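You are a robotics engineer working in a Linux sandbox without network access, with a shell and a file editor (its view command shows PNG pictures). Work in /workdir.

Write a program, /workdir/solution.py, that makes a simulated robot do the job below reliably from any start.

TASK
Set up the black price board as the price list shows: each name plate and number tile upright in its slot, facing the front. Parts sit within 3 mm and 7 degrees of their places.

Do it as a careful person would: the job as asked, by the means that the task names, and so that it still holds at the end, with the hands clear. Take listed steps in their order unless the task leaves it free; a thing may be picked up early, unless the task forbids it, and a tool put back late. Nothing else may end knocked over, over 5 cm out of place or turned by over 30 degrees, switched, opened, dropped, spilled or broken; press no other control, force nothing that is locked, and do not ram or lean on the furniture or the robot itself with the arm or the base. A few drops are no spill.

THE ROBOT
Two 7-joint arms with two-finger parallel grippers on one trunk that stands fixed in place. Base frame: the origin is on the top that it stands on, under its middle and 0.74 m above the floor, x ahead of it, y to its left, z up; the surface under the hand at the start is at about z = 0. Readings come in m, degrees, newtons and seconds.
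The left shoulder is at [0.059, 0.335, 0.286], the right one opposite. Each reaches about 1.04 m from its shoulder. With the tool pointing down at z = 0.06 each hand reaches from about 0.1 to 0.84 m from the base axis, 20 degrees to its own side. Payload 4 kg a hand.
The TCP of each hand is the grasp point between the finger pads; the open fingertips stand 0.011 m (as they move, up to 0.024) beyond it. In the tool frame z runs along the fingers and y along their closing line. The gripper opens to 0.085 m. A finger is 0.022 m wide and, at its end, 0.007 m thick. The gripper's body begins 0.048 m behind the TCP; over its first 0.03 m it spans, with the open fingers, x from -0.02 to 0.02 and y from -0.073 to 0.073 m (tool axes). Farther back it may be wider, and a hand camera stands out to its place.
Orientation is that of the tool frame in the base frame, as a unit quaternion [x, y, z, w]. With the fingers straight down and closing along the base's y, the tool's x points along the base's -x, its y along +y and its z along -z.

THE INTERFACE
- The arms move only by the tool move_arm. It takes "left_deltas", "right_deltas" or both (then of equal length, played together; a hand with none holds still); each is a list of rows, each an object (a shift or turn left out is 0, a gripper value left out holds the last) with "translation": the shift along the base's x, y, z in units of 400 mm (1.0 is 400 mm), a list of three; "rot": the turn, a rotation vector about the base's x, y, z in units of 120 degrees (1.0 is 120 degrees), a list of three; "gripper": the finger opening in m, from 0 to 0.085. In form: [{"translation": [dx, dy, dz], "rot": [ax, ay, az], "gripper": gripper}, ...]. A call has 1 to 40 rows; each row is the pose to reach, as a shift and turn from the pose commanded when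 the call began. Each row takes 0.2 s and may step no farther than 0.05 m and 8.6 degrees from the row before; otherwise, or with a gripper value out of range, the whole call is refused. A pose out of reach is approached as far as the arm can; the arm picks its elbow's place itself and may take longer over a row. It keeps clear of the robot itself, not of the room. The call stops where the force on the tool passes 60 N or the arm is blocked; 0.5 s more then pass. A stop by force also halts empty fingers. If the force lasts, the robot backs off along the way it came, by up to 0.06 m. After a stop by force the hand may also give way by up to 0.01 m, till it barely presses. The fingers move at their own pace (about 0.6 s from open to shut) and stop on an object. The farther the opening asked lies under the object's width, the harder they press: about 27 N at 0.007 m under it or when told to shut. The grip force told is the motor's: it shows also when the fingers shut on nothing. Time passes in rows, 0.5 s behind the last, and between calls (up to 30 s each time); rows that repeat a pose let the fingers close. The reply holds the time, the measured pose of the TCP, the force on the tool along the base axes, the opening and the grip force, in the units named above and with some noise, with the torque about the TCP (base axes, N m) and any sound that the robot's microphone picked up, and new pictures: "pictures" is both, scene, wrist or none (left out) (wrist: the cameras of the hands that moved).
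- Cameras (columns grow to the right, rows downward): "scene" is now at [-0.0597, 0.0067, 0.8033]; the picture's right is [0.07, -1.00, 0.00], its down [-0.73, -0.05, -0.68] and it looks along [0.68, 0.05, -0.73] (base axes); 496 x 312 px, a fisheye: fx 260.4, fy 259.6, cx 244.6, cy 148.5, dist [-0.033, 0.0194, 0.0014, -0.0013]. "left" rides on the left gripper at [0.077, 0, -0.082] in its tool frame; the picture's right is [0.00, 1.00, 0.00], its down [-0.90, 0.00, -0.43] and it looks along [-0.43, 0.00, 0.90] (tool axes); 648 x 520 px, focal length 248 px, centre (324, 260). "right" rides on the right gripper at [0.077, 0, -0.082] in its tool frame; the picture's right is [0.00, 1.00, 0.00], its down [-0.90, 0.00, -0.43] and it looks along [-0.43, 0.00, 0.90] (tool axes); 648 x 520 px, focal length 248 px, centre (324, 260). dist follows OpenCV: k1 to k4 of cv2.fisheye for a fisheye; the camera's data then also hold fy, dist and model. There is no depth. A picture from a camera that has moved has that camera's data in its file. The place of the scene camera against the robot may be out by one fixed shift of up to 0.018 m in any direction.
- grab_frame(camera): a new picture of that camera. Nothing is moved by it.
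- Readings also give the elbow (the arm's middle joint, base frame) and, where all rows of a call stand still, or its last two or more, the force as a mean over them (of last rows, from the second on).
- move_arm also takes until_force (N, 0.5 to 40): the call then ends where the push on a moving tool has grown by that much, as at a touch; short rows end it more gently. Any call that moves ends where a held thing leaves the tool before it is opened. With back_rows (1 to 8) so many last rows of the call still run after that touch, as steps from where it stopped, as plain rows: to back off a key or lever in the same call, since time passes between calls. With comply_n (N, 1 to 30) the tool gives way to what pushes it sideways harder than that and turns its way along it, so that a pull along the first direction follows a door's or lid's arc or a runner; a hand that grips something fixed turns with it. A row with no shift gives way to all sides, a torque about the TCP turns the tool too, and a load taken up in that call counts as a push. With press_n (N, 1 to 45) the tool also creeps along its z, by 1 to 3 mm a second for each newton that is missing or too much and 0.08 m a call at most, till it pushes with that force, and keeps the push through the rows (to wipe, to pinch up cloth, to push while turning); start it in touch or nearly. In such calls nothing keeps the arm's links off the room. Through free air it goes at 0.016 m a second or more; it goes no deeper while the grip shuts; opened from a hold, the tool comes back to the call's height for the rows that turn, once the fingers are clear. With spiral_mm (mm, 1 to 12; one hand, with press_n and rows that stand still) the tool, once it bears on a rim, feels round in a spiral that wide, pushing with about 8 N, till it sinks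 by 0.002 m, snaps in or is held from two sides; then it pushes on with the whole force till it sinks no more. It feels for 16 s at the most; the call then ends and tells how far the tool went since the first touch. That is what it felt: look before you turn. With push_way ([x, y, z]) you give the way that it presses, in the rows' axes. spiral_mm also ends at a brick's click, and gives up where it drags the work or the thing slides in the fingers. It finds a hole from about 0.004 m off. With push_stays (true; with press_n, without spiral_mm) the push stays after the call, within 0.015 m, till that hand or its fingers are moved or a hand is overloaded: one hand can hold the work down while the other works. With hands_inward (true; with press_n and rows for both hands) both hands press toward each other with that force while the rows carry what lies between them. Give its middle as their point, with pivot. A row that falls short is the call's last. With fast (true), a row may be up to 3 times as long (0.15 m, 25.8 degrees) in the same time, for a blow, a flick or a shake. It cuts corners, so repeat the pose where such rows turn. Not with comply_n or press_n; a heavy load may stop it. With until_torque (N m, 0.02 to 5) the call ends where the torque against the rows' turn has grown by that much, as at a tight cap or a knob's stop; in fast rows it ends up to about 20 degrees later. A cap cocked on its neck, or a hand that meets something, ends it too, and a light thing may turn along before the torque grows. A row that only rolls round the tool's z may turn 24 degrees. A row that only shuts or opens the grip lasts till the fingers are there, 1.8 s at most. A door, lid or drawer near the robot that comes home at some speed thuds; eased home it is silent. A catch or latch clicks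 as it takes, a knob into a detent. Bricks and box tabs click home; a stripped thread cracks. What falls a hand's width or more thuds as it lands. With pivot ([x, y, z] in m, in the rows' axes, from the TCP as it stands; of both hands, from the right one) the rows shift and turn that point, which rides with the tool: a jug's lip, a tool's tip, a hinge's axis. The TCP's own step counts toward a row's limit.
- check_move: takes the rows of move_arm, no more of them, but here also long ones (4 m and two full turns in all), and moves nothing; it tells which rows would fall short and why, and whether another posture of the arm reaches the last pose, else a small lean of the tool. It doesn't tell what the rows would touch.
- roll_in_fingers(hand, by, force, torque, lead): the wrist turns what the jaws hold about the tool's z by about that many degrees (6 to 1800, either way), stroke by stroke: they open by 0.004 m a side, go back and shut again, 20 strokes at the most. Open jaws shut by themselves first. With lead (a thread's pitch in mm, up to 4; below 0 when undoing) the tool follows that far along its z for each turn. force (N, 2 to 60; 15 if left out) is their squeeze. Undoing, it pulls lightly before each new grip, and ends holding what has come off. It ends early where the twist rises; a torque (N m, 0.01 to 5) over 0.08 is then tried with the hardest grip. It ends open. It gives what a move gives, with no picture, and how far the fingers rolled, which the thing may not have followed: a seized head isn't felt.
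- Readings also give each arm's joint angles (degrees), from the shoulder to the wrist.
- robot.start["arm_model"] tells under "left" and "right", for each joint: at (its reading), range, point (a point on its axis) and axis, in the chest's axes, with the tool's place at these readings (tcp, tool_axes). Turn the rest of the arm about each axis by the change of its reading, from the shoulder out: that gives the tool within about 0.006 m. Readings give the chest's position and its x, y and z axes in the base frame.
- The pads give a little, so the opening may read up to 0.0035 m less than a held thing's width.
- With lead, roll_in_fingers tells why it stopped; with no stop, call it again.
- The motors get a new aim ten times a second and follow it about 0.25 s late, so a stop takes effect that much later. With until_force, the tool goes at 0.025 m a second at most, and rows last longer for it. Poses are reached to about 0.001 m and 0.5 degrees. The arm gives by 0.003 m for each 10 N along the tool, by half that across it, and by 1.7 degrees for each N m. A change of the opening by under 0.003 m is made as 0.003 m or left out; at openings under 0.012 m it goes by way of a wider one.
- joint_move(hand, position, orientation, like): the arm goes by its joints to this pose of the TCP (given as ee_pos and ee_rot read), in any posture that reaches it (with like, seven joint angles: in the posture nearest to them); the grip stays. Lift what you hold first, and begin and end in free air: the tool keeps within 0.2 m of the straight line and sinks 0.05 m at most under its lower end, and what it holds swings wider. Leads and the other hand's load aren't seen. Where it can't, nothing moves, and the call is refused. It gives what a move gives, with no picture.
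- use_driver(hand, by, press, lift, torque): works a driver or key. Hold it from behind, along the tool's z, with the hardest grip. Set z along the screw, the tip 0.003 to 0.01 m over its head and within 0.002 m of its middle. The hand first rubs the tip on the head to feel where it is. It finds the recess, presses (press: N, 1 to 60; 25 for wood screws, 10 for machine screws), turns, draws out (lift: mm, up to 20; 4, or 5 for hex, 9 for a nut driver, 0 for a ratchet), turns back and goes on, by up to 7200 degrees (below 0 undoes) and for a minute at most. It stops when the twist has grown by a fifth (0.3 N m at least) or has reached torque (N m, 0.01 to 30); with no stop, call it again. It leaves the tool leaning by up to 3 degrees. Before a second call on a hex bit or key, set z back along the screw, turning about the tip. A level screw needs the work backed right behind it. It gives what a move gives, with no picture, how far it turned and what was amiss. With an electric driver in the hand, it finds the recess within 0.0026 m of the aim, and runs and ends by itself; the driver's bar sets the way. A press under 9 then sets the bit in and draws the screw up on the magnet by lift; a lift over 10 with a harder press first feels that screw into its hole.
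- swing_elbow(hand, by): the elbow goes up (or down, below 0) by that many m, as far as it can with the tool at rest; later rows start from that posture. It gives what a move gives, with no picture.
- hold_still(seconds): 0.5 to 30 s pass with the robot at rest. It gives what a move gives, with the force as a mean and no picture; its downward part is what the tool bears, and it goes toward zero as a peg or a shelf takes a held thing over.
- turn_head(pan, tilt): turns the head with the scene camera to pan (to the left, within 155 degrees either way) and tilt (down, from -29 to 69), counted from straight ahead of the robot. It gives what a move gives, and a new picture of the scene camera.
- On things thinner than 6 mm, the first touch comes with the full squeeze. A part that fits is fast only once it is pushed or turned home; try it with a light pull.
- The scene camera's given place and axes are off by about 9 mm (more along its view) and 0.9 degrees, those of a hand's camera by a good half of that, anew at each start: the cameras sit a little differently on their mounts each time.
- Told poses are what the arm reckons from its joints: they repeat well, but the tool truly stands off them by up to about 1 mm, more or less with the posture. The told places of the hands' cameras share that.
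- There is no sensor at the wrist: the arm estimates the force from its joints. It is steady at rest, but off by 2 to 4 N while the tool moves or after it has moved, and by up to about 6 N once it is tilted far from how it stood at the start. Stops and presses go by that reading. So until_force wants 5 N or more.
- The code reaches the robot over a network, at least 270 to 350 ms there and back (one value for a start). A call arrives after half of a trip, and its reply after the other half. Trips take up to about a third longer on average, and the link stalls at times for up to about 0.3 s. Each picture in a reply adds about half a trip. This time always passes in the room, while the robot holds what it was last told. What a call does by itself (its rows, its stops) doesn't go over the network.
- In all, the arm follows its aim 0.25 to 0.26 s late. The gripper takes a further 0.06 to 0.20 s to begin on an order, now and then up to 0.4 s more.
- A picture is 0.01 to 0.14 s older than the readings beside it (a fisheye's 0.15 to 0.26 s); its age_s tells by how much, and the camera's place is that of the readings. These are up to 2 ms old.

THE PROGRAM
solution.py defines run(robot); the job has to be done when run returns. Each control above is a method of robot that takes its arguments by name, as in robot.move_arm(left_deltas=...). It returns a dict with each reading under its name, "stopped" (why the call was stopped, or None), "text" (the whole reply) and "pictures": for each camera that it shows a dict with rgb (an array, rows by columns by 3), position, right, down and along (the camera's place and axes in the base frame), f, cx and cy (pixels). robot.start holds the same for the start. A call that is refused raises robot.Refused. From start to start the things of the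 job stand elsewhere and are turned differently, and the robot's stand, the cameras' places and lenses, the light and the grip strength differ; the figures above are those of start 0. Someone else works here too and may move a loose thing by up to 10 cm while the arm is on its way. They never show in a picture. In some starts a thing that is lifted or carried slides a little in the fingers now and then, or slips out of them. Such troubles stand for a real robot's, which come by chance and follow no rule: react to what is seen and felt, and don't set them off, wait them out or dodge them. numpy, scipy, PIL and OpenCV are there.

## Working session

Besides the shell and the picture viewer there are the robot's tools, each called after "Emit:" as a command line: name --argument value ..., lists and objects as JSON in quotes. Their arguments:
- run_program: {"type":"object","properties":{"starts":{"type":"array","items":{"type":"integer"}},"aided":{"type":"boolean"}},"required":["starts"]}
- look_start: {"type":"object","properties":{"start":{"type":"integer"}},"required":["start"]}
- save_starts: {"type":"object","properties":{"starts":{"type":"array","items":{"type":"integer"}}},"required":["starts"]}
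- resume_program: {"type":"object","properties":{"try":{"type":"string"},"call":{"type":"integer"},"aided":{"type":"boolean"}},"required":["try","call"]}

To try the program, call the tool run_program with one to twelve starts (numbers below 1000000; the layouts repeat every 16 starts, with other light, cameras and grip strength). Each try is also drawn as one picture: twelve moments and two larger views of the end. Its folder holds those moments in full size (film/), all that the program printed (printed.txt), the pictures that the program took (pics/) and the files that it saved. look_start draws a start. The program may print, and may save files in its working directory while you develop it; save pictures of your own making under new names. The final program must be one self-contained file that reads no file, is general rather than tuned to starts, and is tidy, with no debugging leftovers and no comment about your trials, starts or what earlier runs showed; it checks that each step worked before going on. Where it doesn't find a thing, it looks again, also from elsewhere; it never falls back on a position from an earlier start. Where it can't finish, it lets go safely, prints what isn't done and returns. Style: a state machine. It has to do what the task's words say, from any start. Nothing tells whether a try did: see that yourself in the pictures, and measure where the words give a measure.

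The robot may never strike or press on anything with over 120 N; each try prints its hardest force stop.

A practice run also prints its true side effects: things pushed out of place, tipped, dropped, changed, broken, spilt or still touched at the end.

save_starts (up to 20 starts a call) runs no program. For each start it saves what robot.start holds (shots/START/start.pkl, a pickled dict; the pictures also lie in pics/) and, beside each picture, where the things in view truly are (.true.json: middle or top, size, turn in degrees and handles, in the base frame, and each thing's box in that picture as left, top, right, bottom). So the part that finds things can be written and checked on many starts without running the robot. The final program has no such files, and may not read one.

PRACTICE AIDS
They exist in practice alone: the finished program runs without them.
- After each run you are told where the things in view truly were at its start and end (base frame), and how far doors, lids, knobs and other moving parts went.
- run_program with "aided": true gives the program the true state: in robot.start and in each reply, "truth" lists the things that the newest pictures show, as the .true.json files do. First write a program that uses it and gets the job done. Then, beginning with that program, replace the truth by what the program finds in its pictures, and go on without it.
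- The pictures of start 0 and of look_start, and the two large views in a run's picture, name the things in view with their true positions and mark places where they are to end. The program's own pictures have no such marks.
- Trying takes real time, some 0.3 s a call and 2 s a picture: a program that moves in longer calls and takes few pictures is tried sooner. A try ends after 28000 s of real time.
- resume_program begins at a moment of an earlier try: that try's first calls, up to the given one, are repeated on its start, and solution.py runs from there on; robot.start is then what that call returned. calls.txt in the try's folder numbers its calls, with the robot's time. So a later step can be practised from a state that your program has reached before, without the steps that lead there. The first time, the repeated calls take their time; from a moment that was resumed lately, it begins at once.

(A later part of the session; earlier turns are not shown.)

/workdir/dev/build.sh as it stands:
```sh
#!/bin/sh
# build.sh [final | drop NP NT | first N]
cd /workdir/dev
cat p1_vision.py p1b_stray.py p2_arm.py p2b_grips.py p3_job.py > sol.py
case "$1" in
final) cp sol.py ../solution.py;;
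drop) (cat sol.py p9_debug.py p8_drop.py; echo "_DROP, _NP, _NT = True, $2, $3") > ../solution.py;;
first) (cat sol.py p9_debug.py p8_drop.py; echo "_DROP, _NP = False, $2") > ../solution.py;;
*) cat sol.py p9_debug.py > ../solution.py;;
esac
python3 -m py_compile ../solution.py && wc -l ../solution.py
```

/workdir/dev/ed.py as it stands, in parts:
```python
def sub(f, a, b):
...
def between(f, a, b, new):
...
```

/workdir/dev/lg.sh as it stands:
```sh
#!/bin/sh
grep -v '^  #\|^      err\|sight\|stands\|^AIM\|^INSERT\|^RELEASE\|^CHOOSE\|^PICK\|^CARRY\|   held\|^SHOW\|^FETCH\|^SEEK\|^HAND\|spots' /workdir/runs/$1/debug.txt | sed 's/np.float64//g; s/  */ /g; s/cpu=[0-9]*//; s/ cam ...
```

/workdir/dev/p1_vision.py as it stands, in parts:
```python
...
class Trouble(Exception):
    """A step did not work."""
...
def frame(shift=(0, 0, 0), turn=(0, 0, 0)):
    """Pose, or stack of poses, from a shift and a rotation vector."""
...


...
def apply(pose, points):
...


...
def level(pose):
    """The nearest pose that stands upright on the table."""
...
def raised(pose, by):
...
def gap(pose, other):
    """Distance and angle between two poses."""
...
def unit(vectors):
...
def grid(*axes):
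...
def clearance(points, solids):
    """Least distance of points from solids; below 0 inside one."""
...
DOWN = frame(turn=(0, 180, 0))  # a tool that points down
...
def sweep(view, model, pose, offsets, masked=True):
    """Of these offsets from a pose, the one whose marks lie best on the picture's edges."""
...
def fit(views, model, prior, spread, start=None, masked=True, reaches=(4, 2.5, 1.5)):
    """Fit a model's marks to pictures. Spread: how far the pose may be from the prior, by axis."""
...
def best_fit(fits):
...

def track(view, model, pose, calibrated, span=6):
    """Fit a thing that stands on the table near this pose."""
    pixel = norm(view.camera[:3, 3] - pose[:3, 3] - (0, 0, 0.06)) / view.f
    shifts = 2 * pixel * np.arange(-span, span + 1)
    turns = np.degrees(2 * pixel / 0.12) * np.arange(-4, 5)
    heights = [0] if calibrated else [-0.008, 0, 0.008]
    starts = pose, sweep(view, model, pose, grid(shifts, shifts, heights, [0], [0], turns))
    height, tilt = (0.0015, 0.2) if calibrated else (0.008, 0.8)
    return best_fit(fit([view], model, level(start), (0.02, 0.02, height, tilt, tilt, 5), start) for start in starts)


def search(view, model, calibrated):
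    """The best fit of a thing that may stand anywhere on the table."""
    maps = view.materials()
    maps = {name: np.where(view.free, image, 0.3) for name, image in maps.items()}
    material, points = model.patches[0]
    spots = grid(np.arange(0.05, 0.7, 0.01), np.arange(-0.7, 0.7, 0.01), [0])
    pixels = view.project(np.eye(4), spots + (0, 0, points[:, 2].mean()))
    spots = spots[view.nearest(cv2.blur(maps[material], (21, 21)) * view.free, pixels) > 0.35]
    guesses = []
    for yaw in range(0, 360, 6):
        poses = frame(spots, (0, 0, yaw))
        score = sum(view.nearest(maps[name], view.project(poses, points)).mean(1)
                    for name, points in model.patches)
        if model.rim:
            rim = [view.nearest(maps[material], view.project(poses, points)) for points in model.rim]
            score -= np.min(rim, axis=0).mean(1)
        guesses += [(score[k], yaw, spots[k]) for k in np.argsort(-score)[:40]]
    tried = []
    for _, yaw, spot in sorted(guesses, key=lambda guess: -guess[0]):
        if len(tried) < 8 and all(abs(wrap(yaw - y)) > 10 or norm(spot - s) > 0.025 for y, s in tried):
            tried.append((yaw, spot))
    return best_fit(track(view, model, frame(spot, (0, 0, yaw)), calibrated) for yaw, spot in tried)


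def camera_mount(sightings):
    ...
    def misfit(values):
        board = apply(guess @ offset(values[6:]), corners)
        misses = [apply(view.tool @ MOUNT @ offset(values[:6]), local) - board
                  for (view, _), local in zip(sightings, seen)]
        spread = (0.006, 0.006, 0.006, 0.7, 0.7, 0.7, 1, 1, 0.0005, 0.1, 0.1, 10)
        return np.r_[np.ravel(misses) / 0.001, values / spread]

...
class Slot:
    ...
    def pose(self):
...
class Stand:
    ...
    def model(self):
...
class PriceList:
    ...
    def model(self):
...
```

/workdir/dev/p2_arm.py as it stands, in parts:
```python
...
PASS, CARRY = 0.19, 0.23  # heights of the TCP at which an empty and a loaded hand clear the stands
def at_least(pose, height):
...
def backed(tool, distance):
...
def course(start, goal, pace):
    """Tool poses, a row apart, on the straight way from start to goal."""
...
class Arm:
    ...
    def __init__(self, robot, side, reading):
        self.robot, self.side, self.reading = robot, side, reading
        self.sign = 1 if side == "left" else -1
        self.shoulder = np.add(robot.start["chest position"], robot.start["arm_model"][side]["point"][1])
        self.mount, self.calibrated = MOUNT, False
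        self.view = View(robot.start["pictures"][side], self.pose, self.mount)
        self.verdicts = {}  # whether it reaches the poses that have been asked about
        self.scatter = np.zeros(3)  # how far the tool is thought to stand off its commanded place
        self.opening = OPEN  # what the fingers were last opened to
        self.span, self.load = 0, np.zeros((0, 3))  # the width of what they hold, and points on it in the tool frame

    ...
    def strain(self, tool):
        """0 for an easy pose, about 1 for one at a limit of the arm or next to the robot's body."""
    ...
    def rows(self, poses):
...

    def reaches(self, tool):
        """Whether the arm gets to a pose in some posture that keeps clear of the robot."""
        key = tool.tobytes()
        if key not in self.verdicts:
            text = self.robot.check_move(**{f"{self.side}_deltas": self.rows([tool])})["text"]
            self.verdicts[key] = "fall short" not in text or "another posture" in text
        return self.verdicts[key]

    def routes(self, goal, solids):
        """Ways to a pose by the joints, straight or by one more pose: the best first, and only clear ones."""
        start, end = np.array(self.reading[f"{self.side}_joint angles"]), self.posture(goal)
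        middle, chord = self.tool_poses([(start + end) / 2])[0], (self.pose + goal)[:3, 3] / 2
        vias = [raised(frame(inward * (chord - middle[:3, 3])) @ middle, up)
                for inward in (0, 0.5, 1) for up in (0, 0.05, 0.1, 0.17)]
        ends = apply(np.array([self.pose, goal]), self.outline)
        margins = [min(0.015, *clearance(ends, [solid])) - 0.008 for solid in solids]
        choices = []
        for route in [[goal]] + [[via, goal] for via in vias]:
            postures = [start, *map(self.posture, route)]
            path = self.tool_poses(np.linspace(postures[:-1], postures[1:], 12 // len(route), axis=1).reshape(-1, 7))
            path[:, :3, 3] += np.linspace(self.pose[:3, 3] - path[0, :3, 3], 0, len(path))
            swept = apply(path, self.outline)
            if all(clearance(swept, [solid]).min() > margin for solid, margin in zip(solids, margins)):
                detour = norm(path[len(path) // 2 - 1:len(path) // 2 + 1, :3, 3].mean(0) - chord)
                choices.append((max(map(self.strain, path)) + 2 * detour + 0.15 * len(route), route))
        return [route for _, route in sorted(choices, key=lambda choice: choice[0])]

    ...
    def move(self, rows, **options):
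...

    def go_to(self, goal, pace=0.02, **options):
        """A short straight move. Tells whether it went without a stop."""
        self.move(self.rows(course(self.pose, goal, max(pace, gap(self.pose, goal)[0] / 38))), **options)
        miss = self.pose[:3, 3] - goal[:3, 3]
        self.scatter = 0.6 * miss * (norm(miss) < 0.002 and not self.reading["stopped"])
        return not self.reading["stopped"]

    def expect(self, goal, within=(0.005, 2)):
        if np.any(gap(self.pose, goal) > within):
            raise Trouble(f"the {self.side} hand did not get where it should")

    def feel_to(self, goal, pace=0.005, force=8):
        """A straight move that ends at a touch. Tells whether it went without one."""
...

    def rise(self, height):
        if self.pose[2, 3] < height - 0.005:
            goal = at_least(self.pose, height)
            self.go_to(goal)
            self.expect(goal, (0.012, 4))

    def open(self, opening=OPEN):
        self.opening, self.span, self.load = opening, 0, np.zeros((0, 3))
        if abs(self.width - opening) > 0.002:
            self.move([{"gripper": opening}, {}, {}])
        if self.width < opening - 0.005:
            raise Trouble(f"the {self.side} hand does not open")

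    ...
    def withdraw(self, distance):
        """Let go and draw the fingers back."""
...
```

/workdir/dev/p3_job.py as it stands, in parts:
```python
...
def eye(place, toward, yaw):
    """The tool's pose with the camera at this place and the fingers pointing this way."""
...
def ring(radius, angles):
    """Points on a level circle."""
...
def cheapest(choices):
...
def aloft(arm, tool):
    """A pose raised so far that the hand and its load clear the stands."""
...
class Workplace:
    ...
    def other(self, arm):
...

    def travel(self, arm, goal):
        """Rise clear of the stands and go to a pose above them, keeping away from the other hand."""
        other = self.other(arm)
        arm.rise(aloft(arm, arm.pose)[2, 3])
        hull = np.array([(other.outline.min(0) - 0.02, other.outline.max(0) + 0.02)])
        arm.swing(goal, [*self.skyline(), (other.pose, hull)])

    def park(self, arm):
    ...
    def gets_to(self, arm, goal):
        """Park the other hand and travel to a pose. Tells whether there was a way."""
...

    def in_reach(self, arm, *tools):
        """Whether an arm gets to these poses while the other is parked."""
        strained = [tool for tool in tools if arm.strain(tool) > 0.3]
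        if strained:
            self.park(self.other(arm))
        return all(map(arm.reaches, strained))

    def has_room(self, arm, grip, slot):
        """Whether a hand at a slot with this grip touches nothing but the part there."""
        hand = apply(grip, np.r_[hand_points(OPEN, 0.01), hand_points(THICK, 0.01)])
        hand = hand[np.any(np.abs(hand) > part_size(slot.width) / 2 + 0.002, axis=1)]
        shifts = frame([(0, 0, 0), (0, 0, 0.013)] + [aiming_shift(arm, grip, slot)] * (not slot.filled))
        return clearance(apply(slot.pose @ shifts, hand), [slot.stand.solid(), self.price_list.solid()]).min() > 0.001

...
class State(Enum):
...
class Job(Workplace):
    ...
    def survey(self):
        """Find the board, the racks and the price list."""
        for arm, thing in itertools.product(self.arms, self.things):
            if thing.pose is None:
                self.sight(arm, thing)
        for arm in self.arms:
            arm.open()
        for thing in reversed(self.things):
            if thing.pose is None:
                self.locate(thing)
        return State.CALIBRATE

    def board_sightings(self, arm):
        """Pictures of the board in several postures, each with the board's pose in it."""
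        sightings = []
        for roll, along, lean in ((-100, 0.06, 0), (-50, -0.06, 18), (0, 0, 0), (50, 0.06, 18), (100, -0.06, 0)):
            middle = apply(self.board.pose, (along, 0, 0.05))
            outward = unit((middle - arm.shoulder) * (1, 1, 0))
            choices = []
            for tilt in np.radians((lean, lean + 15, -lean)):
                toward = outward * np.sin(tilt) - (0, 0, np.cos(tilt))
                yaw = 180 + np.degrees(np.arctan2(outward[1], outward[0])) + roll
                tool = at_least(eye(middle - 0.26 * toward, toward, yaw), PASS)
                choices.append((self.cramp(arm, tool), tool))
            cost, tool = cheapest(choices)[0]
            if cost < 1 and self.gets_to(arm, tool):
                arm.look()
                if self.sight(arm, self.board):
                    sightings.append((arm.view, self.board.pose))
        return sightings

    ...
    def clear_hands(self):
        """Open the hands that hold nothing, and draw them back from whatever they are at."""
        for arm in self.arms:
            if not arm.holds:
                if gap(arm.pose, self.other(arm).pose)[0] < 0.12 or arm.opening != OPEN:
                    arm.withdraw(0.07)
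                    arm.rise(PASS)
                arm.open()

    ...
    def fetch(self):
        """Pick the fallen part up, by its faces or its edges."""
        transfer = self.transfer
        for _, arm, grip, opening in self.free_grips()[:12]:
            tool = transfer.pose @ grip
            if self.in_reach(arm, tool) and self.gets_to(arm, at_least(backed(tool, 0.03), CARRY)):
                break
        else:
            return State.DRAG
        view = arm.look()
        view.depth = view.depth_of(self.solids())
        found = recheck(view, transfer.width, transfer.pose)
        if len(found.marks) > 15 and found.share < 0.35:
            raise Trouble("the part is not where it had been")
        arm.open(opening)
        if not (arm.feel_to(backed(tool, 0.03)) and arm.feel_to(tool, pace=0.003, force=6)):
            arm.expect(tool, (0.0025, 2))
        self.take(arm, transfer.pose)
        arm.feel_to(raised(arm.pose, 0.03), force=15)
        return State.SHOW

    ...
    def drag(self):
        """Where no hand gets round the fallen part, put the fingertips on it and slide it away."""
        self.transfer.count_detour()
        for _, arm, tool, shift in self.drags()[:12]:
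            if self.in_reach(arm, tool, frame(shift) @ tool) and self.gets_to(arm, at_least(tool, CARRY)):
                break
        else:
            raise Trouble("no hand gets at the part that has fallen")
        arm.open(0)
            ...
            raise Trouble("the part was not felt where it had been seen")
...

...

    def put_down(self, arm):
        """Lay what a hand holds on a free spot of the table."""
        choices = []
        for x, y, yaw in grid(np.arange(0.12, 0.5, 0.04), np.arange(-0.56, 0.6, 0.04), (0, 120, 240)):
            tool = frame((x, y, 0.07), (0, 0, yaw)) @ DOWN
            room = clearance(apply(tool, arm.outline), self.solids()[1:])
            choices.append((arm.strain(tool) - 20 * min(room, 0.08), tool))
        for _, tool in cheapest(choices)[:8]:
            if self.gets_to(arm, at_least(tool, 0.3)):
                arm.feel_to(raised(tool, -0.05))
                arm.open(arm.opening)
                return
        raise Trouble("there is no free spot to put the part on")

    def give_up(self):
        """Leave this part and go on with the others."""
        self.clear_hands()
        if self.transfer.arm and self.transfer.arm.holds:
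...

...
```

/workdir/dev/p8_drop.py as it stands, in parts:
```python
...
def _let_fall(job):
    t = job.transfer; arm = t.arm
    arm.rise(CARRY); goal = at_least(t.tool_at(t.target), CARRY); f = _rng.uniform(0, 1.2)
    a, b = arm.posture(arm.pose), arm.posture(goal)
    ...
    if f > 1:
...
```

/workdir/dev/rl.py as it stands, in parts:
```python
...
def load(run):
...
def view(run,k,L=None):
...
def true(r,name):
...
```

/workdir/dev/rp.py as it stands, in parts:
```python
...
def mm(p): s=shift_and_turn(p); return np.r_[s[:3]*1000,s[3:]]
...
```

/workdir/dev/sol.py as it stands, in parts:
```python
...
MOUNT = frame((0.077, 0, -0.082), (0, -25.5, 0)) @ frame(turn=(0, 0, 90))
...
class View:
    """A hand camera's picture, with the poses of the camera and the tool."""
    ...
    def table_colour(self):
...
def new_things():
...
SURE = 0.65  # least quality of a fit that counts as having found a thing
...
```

```bash
cd /workdir/dev; python3 - <<'E'
from ed import *
# --- vision
between('p1_vision.py','def track(view, model, pose, calibrated, span=6):','def search(','''def track(view, model, pose, calibrated):
    """Fit a thing that stands on the table near this pose."""
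    sight = apply(inv(pose), view.camera[:3, 3]) - (0, 0, 0.06)
    pixel = norm(sight) / view.f
    shifts = 2 * pixel * np.arange(-6, 7)
    turns = np.degrees(2 * pixel / 0.12) * np.arange(-4, 5)
    offsets = grid(shifts, shifts, [0] if calibrated else 0.007 * np.arange(-3, 4), [0], [0], turns)
    offsets[:, :3] = offsets[:, :3] * (1, 1, 0) + offsets[:, 2:3] * unit(sight)
    height, tilt = (0.0015, 0.2) if calibrated else (0.012, 0.8)
    return best_fit(fit([view], model, level(start), (0.02, 0.02, height, tilt, tilt, 5), start)
                    for start in (pose, sweep(view, model, pose, offsets)))


''')
sub('p1_vision.py','spread = (0.006, 0.006, 0.006, 0.7, 0.7, 0.7, 1, 1, 0.0005, 0.1, 0.1, 10)','spread = (0.006, 0.006, 0.009, 0.7, 0.7, 0.7, 1, 1, 0.0005, 0.1, 0.1, 10)')
# --- arm
sub('p2_arm.py','''        self.verdicts = {}  # whether it reaches the poses that have been asked about
''','''        self.verdicts = {}  # whether it reaches the poses that have been asked about
        self.dead_ends = []  # poses at which a straight move could not go on
''')
between('p2_arm.py','    def reaches(self, tool):','    def routes(','''    def check(self, *poses):
        return self.robot.check_move(**{f"{self.side}_deltas": self.rows(poses)})["text"]

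    def reaches(self, tool):
        """Whether the arm gets to a pose in some posture that keeps clear of the robot."""
        key = tool.tobytes()
        if key not in self.verdicts:
            text = self.check(tool)
            self.verdicts[key] = "fall short" not in text or "another posture" in text
        return self.verdicts[key]

''')
between('p2_arm.py','    def go_to(self, goal, pace=0.02, **options):','    def expect(','''    def go_to(self, goal, pace=0.02, **options):
        """A short straight move. Tells whether it went all the way."""
        self.move(self.rows(course(self.pose, goal, max(pace, gap(self.pose, goal)[0] / 38))), **options)
        miss = self.pose[:3, 3] - goal[:3, 3]
        if "out of reach" in self.reading["text"] and norm(miss) > 0.004:
            self.dead_ends.append(self.pose)
            return False
        self.scatter = 0.6 * miss * (norm(miss) < 0.002 and not self.reading["stopped"])
        return not self.reading["stopped"]

''')
between('p2_arm.py','    def rise(self, height):','    def open(','')
# --- workplace
sub('p3_job.py','''    def travel(self, arm, goal):
''','''    def rise(self, arm, height):
        """Lift a hand straight up; where the robot itself is in the way, it steps aside first."""
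        if arm.pose[2, 3] > height - 0.005 or arm.go_to(at_least(arm.pose, height)):
            return
        solids, places = self.solids(), [frame(step) @ arm.pose for size in (0.007, 0.015, 0.03, 0.06)
                                         for step in ring(size, range(0, 360, 45))]
        margin = min(0.002, clearance(apply(arm.pose, arm.outline), solids)) - 0.001
        for place in places:
            way = course(arm.pose, place, 0.01)
            if (clearance(apply(way, arm.outline), solids).min() > margin
                    and "fall short" not in arm.check(place, at_least(place, height))):
                if arm.feel_to(place):
                    arm.go_to(at_least(place, height))
                break
        arm.expect(at_least(arm.pose, height), (0.012, 4))

    def travel(self, arm, goal):
''')
sub('p3_job.py','arm.rise(aloft(arm, arm.pose)[2, 3])','self.rise(arm, aloft(arm, arm.pose)[2, 3])')
sub('p3_job.py','''        arm.open()
        arm.rise(PASS)
''','''        arm.open()
        self.rise(arm, PASS)
''')
sub('p3_job.py','''                    arm.withdraw(0.07)
                    arm.rise(PASS)
''','''                    arm.withdraw(0.07)
                    self.rise(arm, PASS)
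''')
between('p3_job.py','    def in_reach(self, arm, *tools):','    def has_room(','''    def in_reach(self, arm, *corners):
        """Whether an arm can follow the straight way through these poses while the other is parked."""
        way = [corners[0], *(tool for leg in itertools.pairwise(corners) for tool in course(*leg, 0.035))]
        if any(np.all(gap(tool, end) < (0.03, 5)) for tool in way for end in arm.dead_ends):
            return False
        strained = [tool for tool in way if arm.strain(tool) > 0.3]
        if strained:
            self.park(self.other(arm))
        return all(map(arm.reaches, strained))

''')
sub('p3_job.py','''            tool = transfer.pose @ grip
            if self.in_reach(arm, tool) and self.gets_to(arm, at_least(backed(tool, 0.03), CARRY)):
''','''            tool = transfer.pose @ grip
            above = at_least(backed(tool, 0.03), CARRY)
            if self.in_reach(arm, tool, backed(tool, 0.03), above) and self.gets_to(arm, above):
''')
sub('p3_job.py','''            if self.in_reach(arm, tool, frame(shift) @ tool) and self.gets_to(arm, at_least(tool, CARRY)):
''','''            above, end = at_least(tool, CARRY), frame(shift) @ tool
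            if self.in_reach(arm, above, tool, end, at_least(end, CARRY)) and self.gets_to(arm, above):
''')
between('p3_job.py','    def put_down(self, arm):','    def give_up(','''    def put_down(self, arm):
        """Lay what a hand holds on a free spot of the table or, if it gets to none, on what is below it."""
        choices = []
        for x, y, yaw in grid(np.arange(0.12, 0.5, 0.04), np.arange(-0.56, 0.6, 0.04), (0, 120, 240)):
            tool = frame((x, y, 0.07), (0, 0, yaw)) @ DOWN
            room = clearance(apply(tool, arm.outline), self.solids()[1:])
            choices.append((arm.strain(tool) - 20 * min(room, 0.08), tool))
        with suppress(Trouble):
            for _, tool in cheapest(choices)[:8]:
                if self.gets_to(arm, at_least(tool, 0.3)):
                    break
        arm.feel_to(raised(arm.pose, 0.02 - arm.pose[2, 3]))
        if not arm.reading["stopped"]:
            raise Trouble("nothing is felt to put the part on")
        arm.open(arm.opening)

''')
sub('p3_job.py','''        sightings = []
        for roll, along, lean in''','''        sightings, distance = [], 0.26 + 0.04 * self.failures[State.CALIBRATE]
        for roll, along, lean in''')
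sub('p3_job.py','eye(middle - 0.26 * toward, toward, yaw)','eye(middle - distance * toward, toward, yaw)')
sub('p8_drop.py','arm.rise(CARRY);','job.rise(arm, CARRY);')
E
./build.sh; grep -n 'span=' p*.py | head -3; cat > x18.py <<'E'
from rl import *
from multiprocessing import Pool
import time
def one(run):
    L,_=load(run); out=[]; rng=np.random.default_rng(int(run[-2:].strip('t')))
    for s in L['sights']:
        if s['calibrated'] or s['state']!='CALIBRATE': continue
        v,th=sight(run,s); side=L['pics'][s['k']-1][1]; good=L['mounts'][side]
        for z in ((-0.022,0.022) if '110' not in run else (0,)):
            if z: v.camera=v.tool@good@frame((*rng.normal(0,.006,2),z),rng.normal(0,.5,3))
            t0=time.time(); m=th.model(); f=track(v,m,th.pose,False); q0=f.quality
            if q0<.8: f=search(v,m,False)
            out.append((z,q0,f.quality if f else 0,time.time()-t0))
    return run,np.array(out)
if __name__=='__main__':
    runs=['028_start110']+sorted(x.split('/')[-1] for x in glob.glob('/workdir/runs/026_*'))[:7]
    for run,A in Pool(2).map(one,runs): print(run,len(A),'tracked',(A[:,1]>.8).sum(),'final',np.sort(A[:,2])[:5],'t',A[:,3].max().round(1))
E
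time python3 x18.py; python3 x17.py | sed 's/np.float64//g'
```

```text
1950 ../solution.py
028_start110 18 tracked 17 final [0.9  0.91 0.91 0.92 0.94] t 3.6
026_start32 20 tracked 14 final [0.53 0.86 0.86 0.88 0.88] t 3.8
026_start34 20 tracked 12 final [0.9  0.9  0.9  0.9  0.92] t 4.1
026_start35 20 tracked 16 final [0.14 0.87 0.87 0.88 0.88] t 3.3
026_start37 20 tracked 17 final [0.32 0.88 0.88 0.88 0.88] t 3.8
026_start38 20 tracked 16 final [0.8  0.87 0.87 0.88 0.88] t 3.6
026_start39 20 tracked 14 final [0.25 0.92 0.92 0.93 0.94] t 3.6
026_start40 20 tracked 9 final [0.11 0.23 0.36 0.85 0.85] t 3.8
right [(0.33), (0.42), (0.62), (0.72), (0.83), (0.85), (0.89), (0.91), (0.92), (0.94), (0.94), (0.95), (0.95), (0.95), (0.95), (0.95), (0.96), (0.97), (0.97), (0.97), (0.97), (0.97), (0.98), (0.98), (0.99), (0.99)]
wrong [(0.12), (0.17), (0.17), (0.2), (0.27), (0.36)]
real	1m40.429s
user	2m44.228s
sys	0m14.676s
```

Emit:
save_starts --starts '[200,201,202,203,204,205,206,207,208,209,210,211,212,213,214,215,216,217,218,219]'

```text
shots/200: start.pkl, pics/000_scene.true.json, pics/000_right.true.json, pics/000_left.true.json
shots/201: start.pkl, pics/000_scene.true.json, pics/000_right.true.json, pics/000_left.true.json
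shots/202: start.pkl, pics/000_scene.true.json, pics/000_right.true.json, pics/000_left.true.json
shots/203: start.pkl, pics/000_scene.true.json, pics/000_right.true.json, pics/000_left.true.json
shots/204: start.pkl, pics/000_scene.true.json, pics/000_right.true.json, pics/000_left.true.json
shots/205: start.pkl, pics/000_scene.true.json, pics/000_right.true.json, pics/000_left.true.json
shots/206: start.pkl, pics/000_scene.true.json, pics/000_right.true.json, pics/000_left.true.json
shots/207: start.pkl, pics/000_scene.true.json, pics/000_right.true.json, pics/000_left.true.json
shots/208: start.pkl, pics/000_scene.true.json, pics/000_right.true.json, pics/000_left.true.json
shots/209: start.pkl, pics/000_scene.true.json, pics/000_right.true.json, pics/000_left.true.json
shots/210: start.pkl, pics/000_scene.true.json, pics/000_right.true.json, pics/000_left.true.json
shots/211: start.pkl, pics/000_scene.true.json, pics/000_right.true.json, pics/000_left.true.json
shots/212: start.pkl, pics/000_scene.true.json, pics/000_right.true.json, pics/000_left.true.json
shots/213: start.pkl, pics/000_scene.true.json, pics/000_right.true.json, pics/000_left.true.json
shots/214: start.pkl, pics/000_scene.true.json, pics/000_right.true.json, pics/000_left.true.json
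shots/215: start.pkl, pics/000_scene.true.json, pics/000_right.true.json, pics/000_left.true.json
shots/216: start.pkl, pics/000_scene.true.json, pics/000_right.true.json, pics/000_left.true.json
shots/217: start.pkl, pics/000_scene.true.json, pics/000_right.true.json, pics/000_left.true.json
shots/218: start.pkl, pics/000_scene.true.json, pics/000_right.true.json, pics/000_left.true.json
shots/219: start.pkl, pics/000_scene.true.json, pics/000_right.true.json, pics/000_left.true.json
```

Emit:
save_starts --starts '[220,221,222,223,224,225,226,227,228,229,230,231,232,233,234,235,236,237,238,239]'

```text
shots/220: start.pkl, pics/000_scene.true.json, pics/000_right.true.json, pics/000_left.true.json
shots/221: start.pkl, pics/000_scene.true.json, pics/000_right.true.json, pics/000_left.true.json
shots/222: start.pkl, pics/000_scene.true.json, pics/000_right.true.json, pics/000_left.true.json
shots/223: start.pkl, pics/000_scene.true.json, pics/000_right.true.json, pics/000_left.true.json
shots/224: start.pkl, pics/000_scene.true.json, pics/000_right.true.json, pics/000_left.true.json
shots/225: start.pkl, pics/000_scene.true.json, pics/000_right.true.json, pics/000_left.true.json
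shots/226: start.pkl, pics/000_scene.true.json, pics/000_right.true.json, pics/000_left.true.json
shots/227: start.pkl, pics/000_scene.true.json, pics/000_right.true.json, pics/000_left.true.json
shots/228: start.pkl, pics/000_scene.true.json, pics/000_right.true.json, pics/000_left.true.json
shots/229: start.pkl, pics/000_scene.true.json, pics/000_right.true.json, pics/000_left.true.json
shots/230: start.pkl, pics/000_scene.true.json, pics/000_right.true.json, pics/000_left.true.json
shots/231: start.pkl, pics/000_scene.true.json, pics/000_right.true.json, pics/000_left.true.json
shots/232: start.pkl, pics/000_scene.true.json, pics/000_right.true.json, pics/000_left.true.json
shots/233: start.pkl, pics/000_scene.true.json, pics/000_right.true.json, pics/000_left.true.json
shots/234: start.pkl, pics/000_scene.true.json, pics/000_right.true.json, pics/000_left.true.json
shots/235: start.pkl, pics/000_scene.true.json, pics/000_right.true.json, pics/000_left.true.json
shots/236: start.pkl, pics/000_scene.true.json, pics/000_right.true.json, pics/000_left.true.json
shots/237: start.pkl, pics/000_scene.true.json, pics/000_right.true.json, pics/000_left.true.json
shots/238: start.pkl, pics/000_scene.true.json, pics/000_right.true.json, pics/000_left.true.json
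shots/239: start.pkl, pics/000_scene.true.json, pics/000_right.true.json, pics/000_left.true.json
```

```bash
cd /workdir/dev; cat > x19.py <<'E'
from rl import *
from multiprocessing import Pool
def one(a):
    i,h=a
    s=pickle.load(open(f'/workdir/shots/{i}/start.pkl','rb')); T={}
    for sh in (i,i%16):
      for c in ['scene','left','right']:
        for t in json.load(open(f'/workdir/shots/{sh}/pics/000_{c}.true.json'))['things']: T[t['name']]=frame((*t['centre'][:2],0),(0,0,t['yaw']))
    if 'plate rack' not in T: T['plate rack']=T['gouda name plate']@frame((0,-.078,0))
    tool=frame(s[h+'_ee_pos'],Rotation.from_quat(s[h+'_ee_rot']).as_rotvec(degrees=True))
    v=View(s['pictures'][h],tool,MOUNT); out={}
    for th in new_things():
        f=search(v,th.model(),False)
        if f is not None and th.name in T: out[th.name]=(f.quality,mm(inv(T[th.name])@f.pose))
    g=v.rgb.mean(2); noise=np.median(np.abs(g-cv2.medianBlur(g,5)))
    sharp=np.percentile(np.abs(cv2.Laplacian(cv2.GaussianBlur(g,(0,0),.7),-1)),99.5)/np.percentile(np.abs(cv2.Laplacian(cv2.GaussianBlur(g,(0,0),2),-1)),99.5)
    return dict(i=i,h=h,fits=out,table=v.table_colour(),noise=noise,sharp=sharp,sat=(v.rgb.min(2)>250).mean())
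if __name__=='__main__':
    R=Pool(2).map(one,[(i,h) for i in range(int(sys.argv[1]),int(sys.argv[2])) for h in ('left','right')]); pickle.dump(R,open(f'x19_{sys.argv[1]}.pkl','wb'))
E
time timeout 570 python3 x19.py 200 240; cat > x20.py <<'E'
from rl import *
R=sum((pickle.load(open(f,'rb')) for f in glob.glob('x19_*.pkl')),[])
for name in ('price board','number rack','plate rack','price list'):
    F=[(r['i'],r['h'],*r['fits'][name]) for r in R if name in r['fits']]
    ok=lambda e: norm(e[:2])<30 and abs(e[5])<4
    print(name,len(F),'sure&right',sum(q>=SURE and ok(e) for _,_,q,e in F),'worst wrong',[(i,h,round(float(q),2),e[[0,1,2,5]].round().tolist()) for i,h,q,e in sorted((f for f in F if not ok(f[3])),key=lambda f:-f[2])[:3]])
def top(lab,key,n=3):
    S=sorted(R,key=key); print(lab,[(r['i'],r['h'][0],round(float(key(r)),2)) for r in S[:n]+S[-n:]])
top('light',lambda r:r['table'].mean()); top('r/b',lambda r:r['table'][0]/r['table'][2]); top('g',lambda r:2*r['table'][1]/(r['table'][0]+r['table'][2])); top('noise',lambda r:r['noise']); top('sharp',lambda r:r['sharp']); top('sat',lambda r:r['sat'])
top('z',lambda r:np.median([e[2] for q,e in r['fits'].values() if q>.7] or [0])); top('xy',lambda r:np.median([norm(e[:2]) for q,e in r['fits'].values() if q>.7] or [0]))
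E
python3 x20.py
```

```text
price board 80 sure&right 56 worst wrong [(202, 'left', 0.46, [-52.0, -9.0, 6.0, 0.0]), (205, 'right', 0.37, [-2.0, 51.0, 18.0, 0.0]), (220, 'left', 0.34, [-595.0, 251.0, -21.0, -90.0])]
number rack 74 sure&right 34 worst wrong [(224, 'right', 0.36, [331.0, 264.0, 11.0, 98.0]), (200, 'left', 0.33, [236.0, 359.0, -20.0, -177.0]), (207, 'right', 0.33, [20.0, 371.0, 5.0, -41.0])]
plate rack 79 sure&right 28 worst wrong [(212, 'left', 0.43, [-680.0, 84.0, 20.0, -36.0]), (236, 'left', 0.42, [-322.0, 555.0, 14.0, 166.0]), (223, 'right', 0.41, [-538.0, 273.0, -3.0, -175.0])]
price list 66 sure&right 38 worst wrong [(206, 'right', 0.5, [333.0, -172.0, 2.0, 166.0]), (207, 'right', 0.45, [-86.0, 5.0, -3.0, 1.0]), (232, 'right', 0.44, [321.0, -343.0, -2.0, 29.0])]
light [(230, 'l', 92.67), (216, 'l', 95.67), (216, 'r', 98.67), (215, 'r', 155.0), (220, 'r', 161.33), (229, 'r', 162.33)]
r/b [(224, 'r', 0.85), (222, 'l', 0.94), (219, 'r', 0.97), (216, 'r', 1.2), (202, 'r', 1.21), (216, 'l', 1.22)]
g [(222, 'r', 0.98), (214, 'l', 0.99), (202, 'r', 0.99), (201, 'l', 1.04), (209, 'l', 1.04), (221, 'l', 1.04)]
noise [(210, 'l', 0.33), (217, 'l', 0.33), (225, 'l', 0.33), (223, 'r', 1.67), (237, 'r', 1.67), (221, 'r', 1.67)]
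sharp [(204, 'l', 3.0), (203, 'l', 3.25), (219, 'r', 3.28), (239, 'r', 7.57), (227, 'l', 7.77), (232, 'r', 8.42)]
sat [(200, 'r', 0.0), (201, 'l', 0.0), (202, 'r', 0.0), (226, 'r', 0.0), (221, 'l', 0.01), (227, 'r', 0.01)]
z [(236, 'l', -13.05), (207, 'r', -11.49), (211, 'l', -8.9), (221, 'r', 13.73), (239, 'l', 15.4), (223, 'l', 16.3)]
xy [(204, 'r', 0.0), (213, 'l', 0.0), (220, 'r', 0.0), (221, 'r', 12.04), (224, 'r', 13.29), (202, 'l', 13.91)]
real	4m23.624s
user	7m36.334s
sys	0m51.687s
```

```bash
cd /workdir/dev; ./build.sh; grep -c 'dead_ends' ../solution.py
```

```text
1950 ../solution.py
3
```

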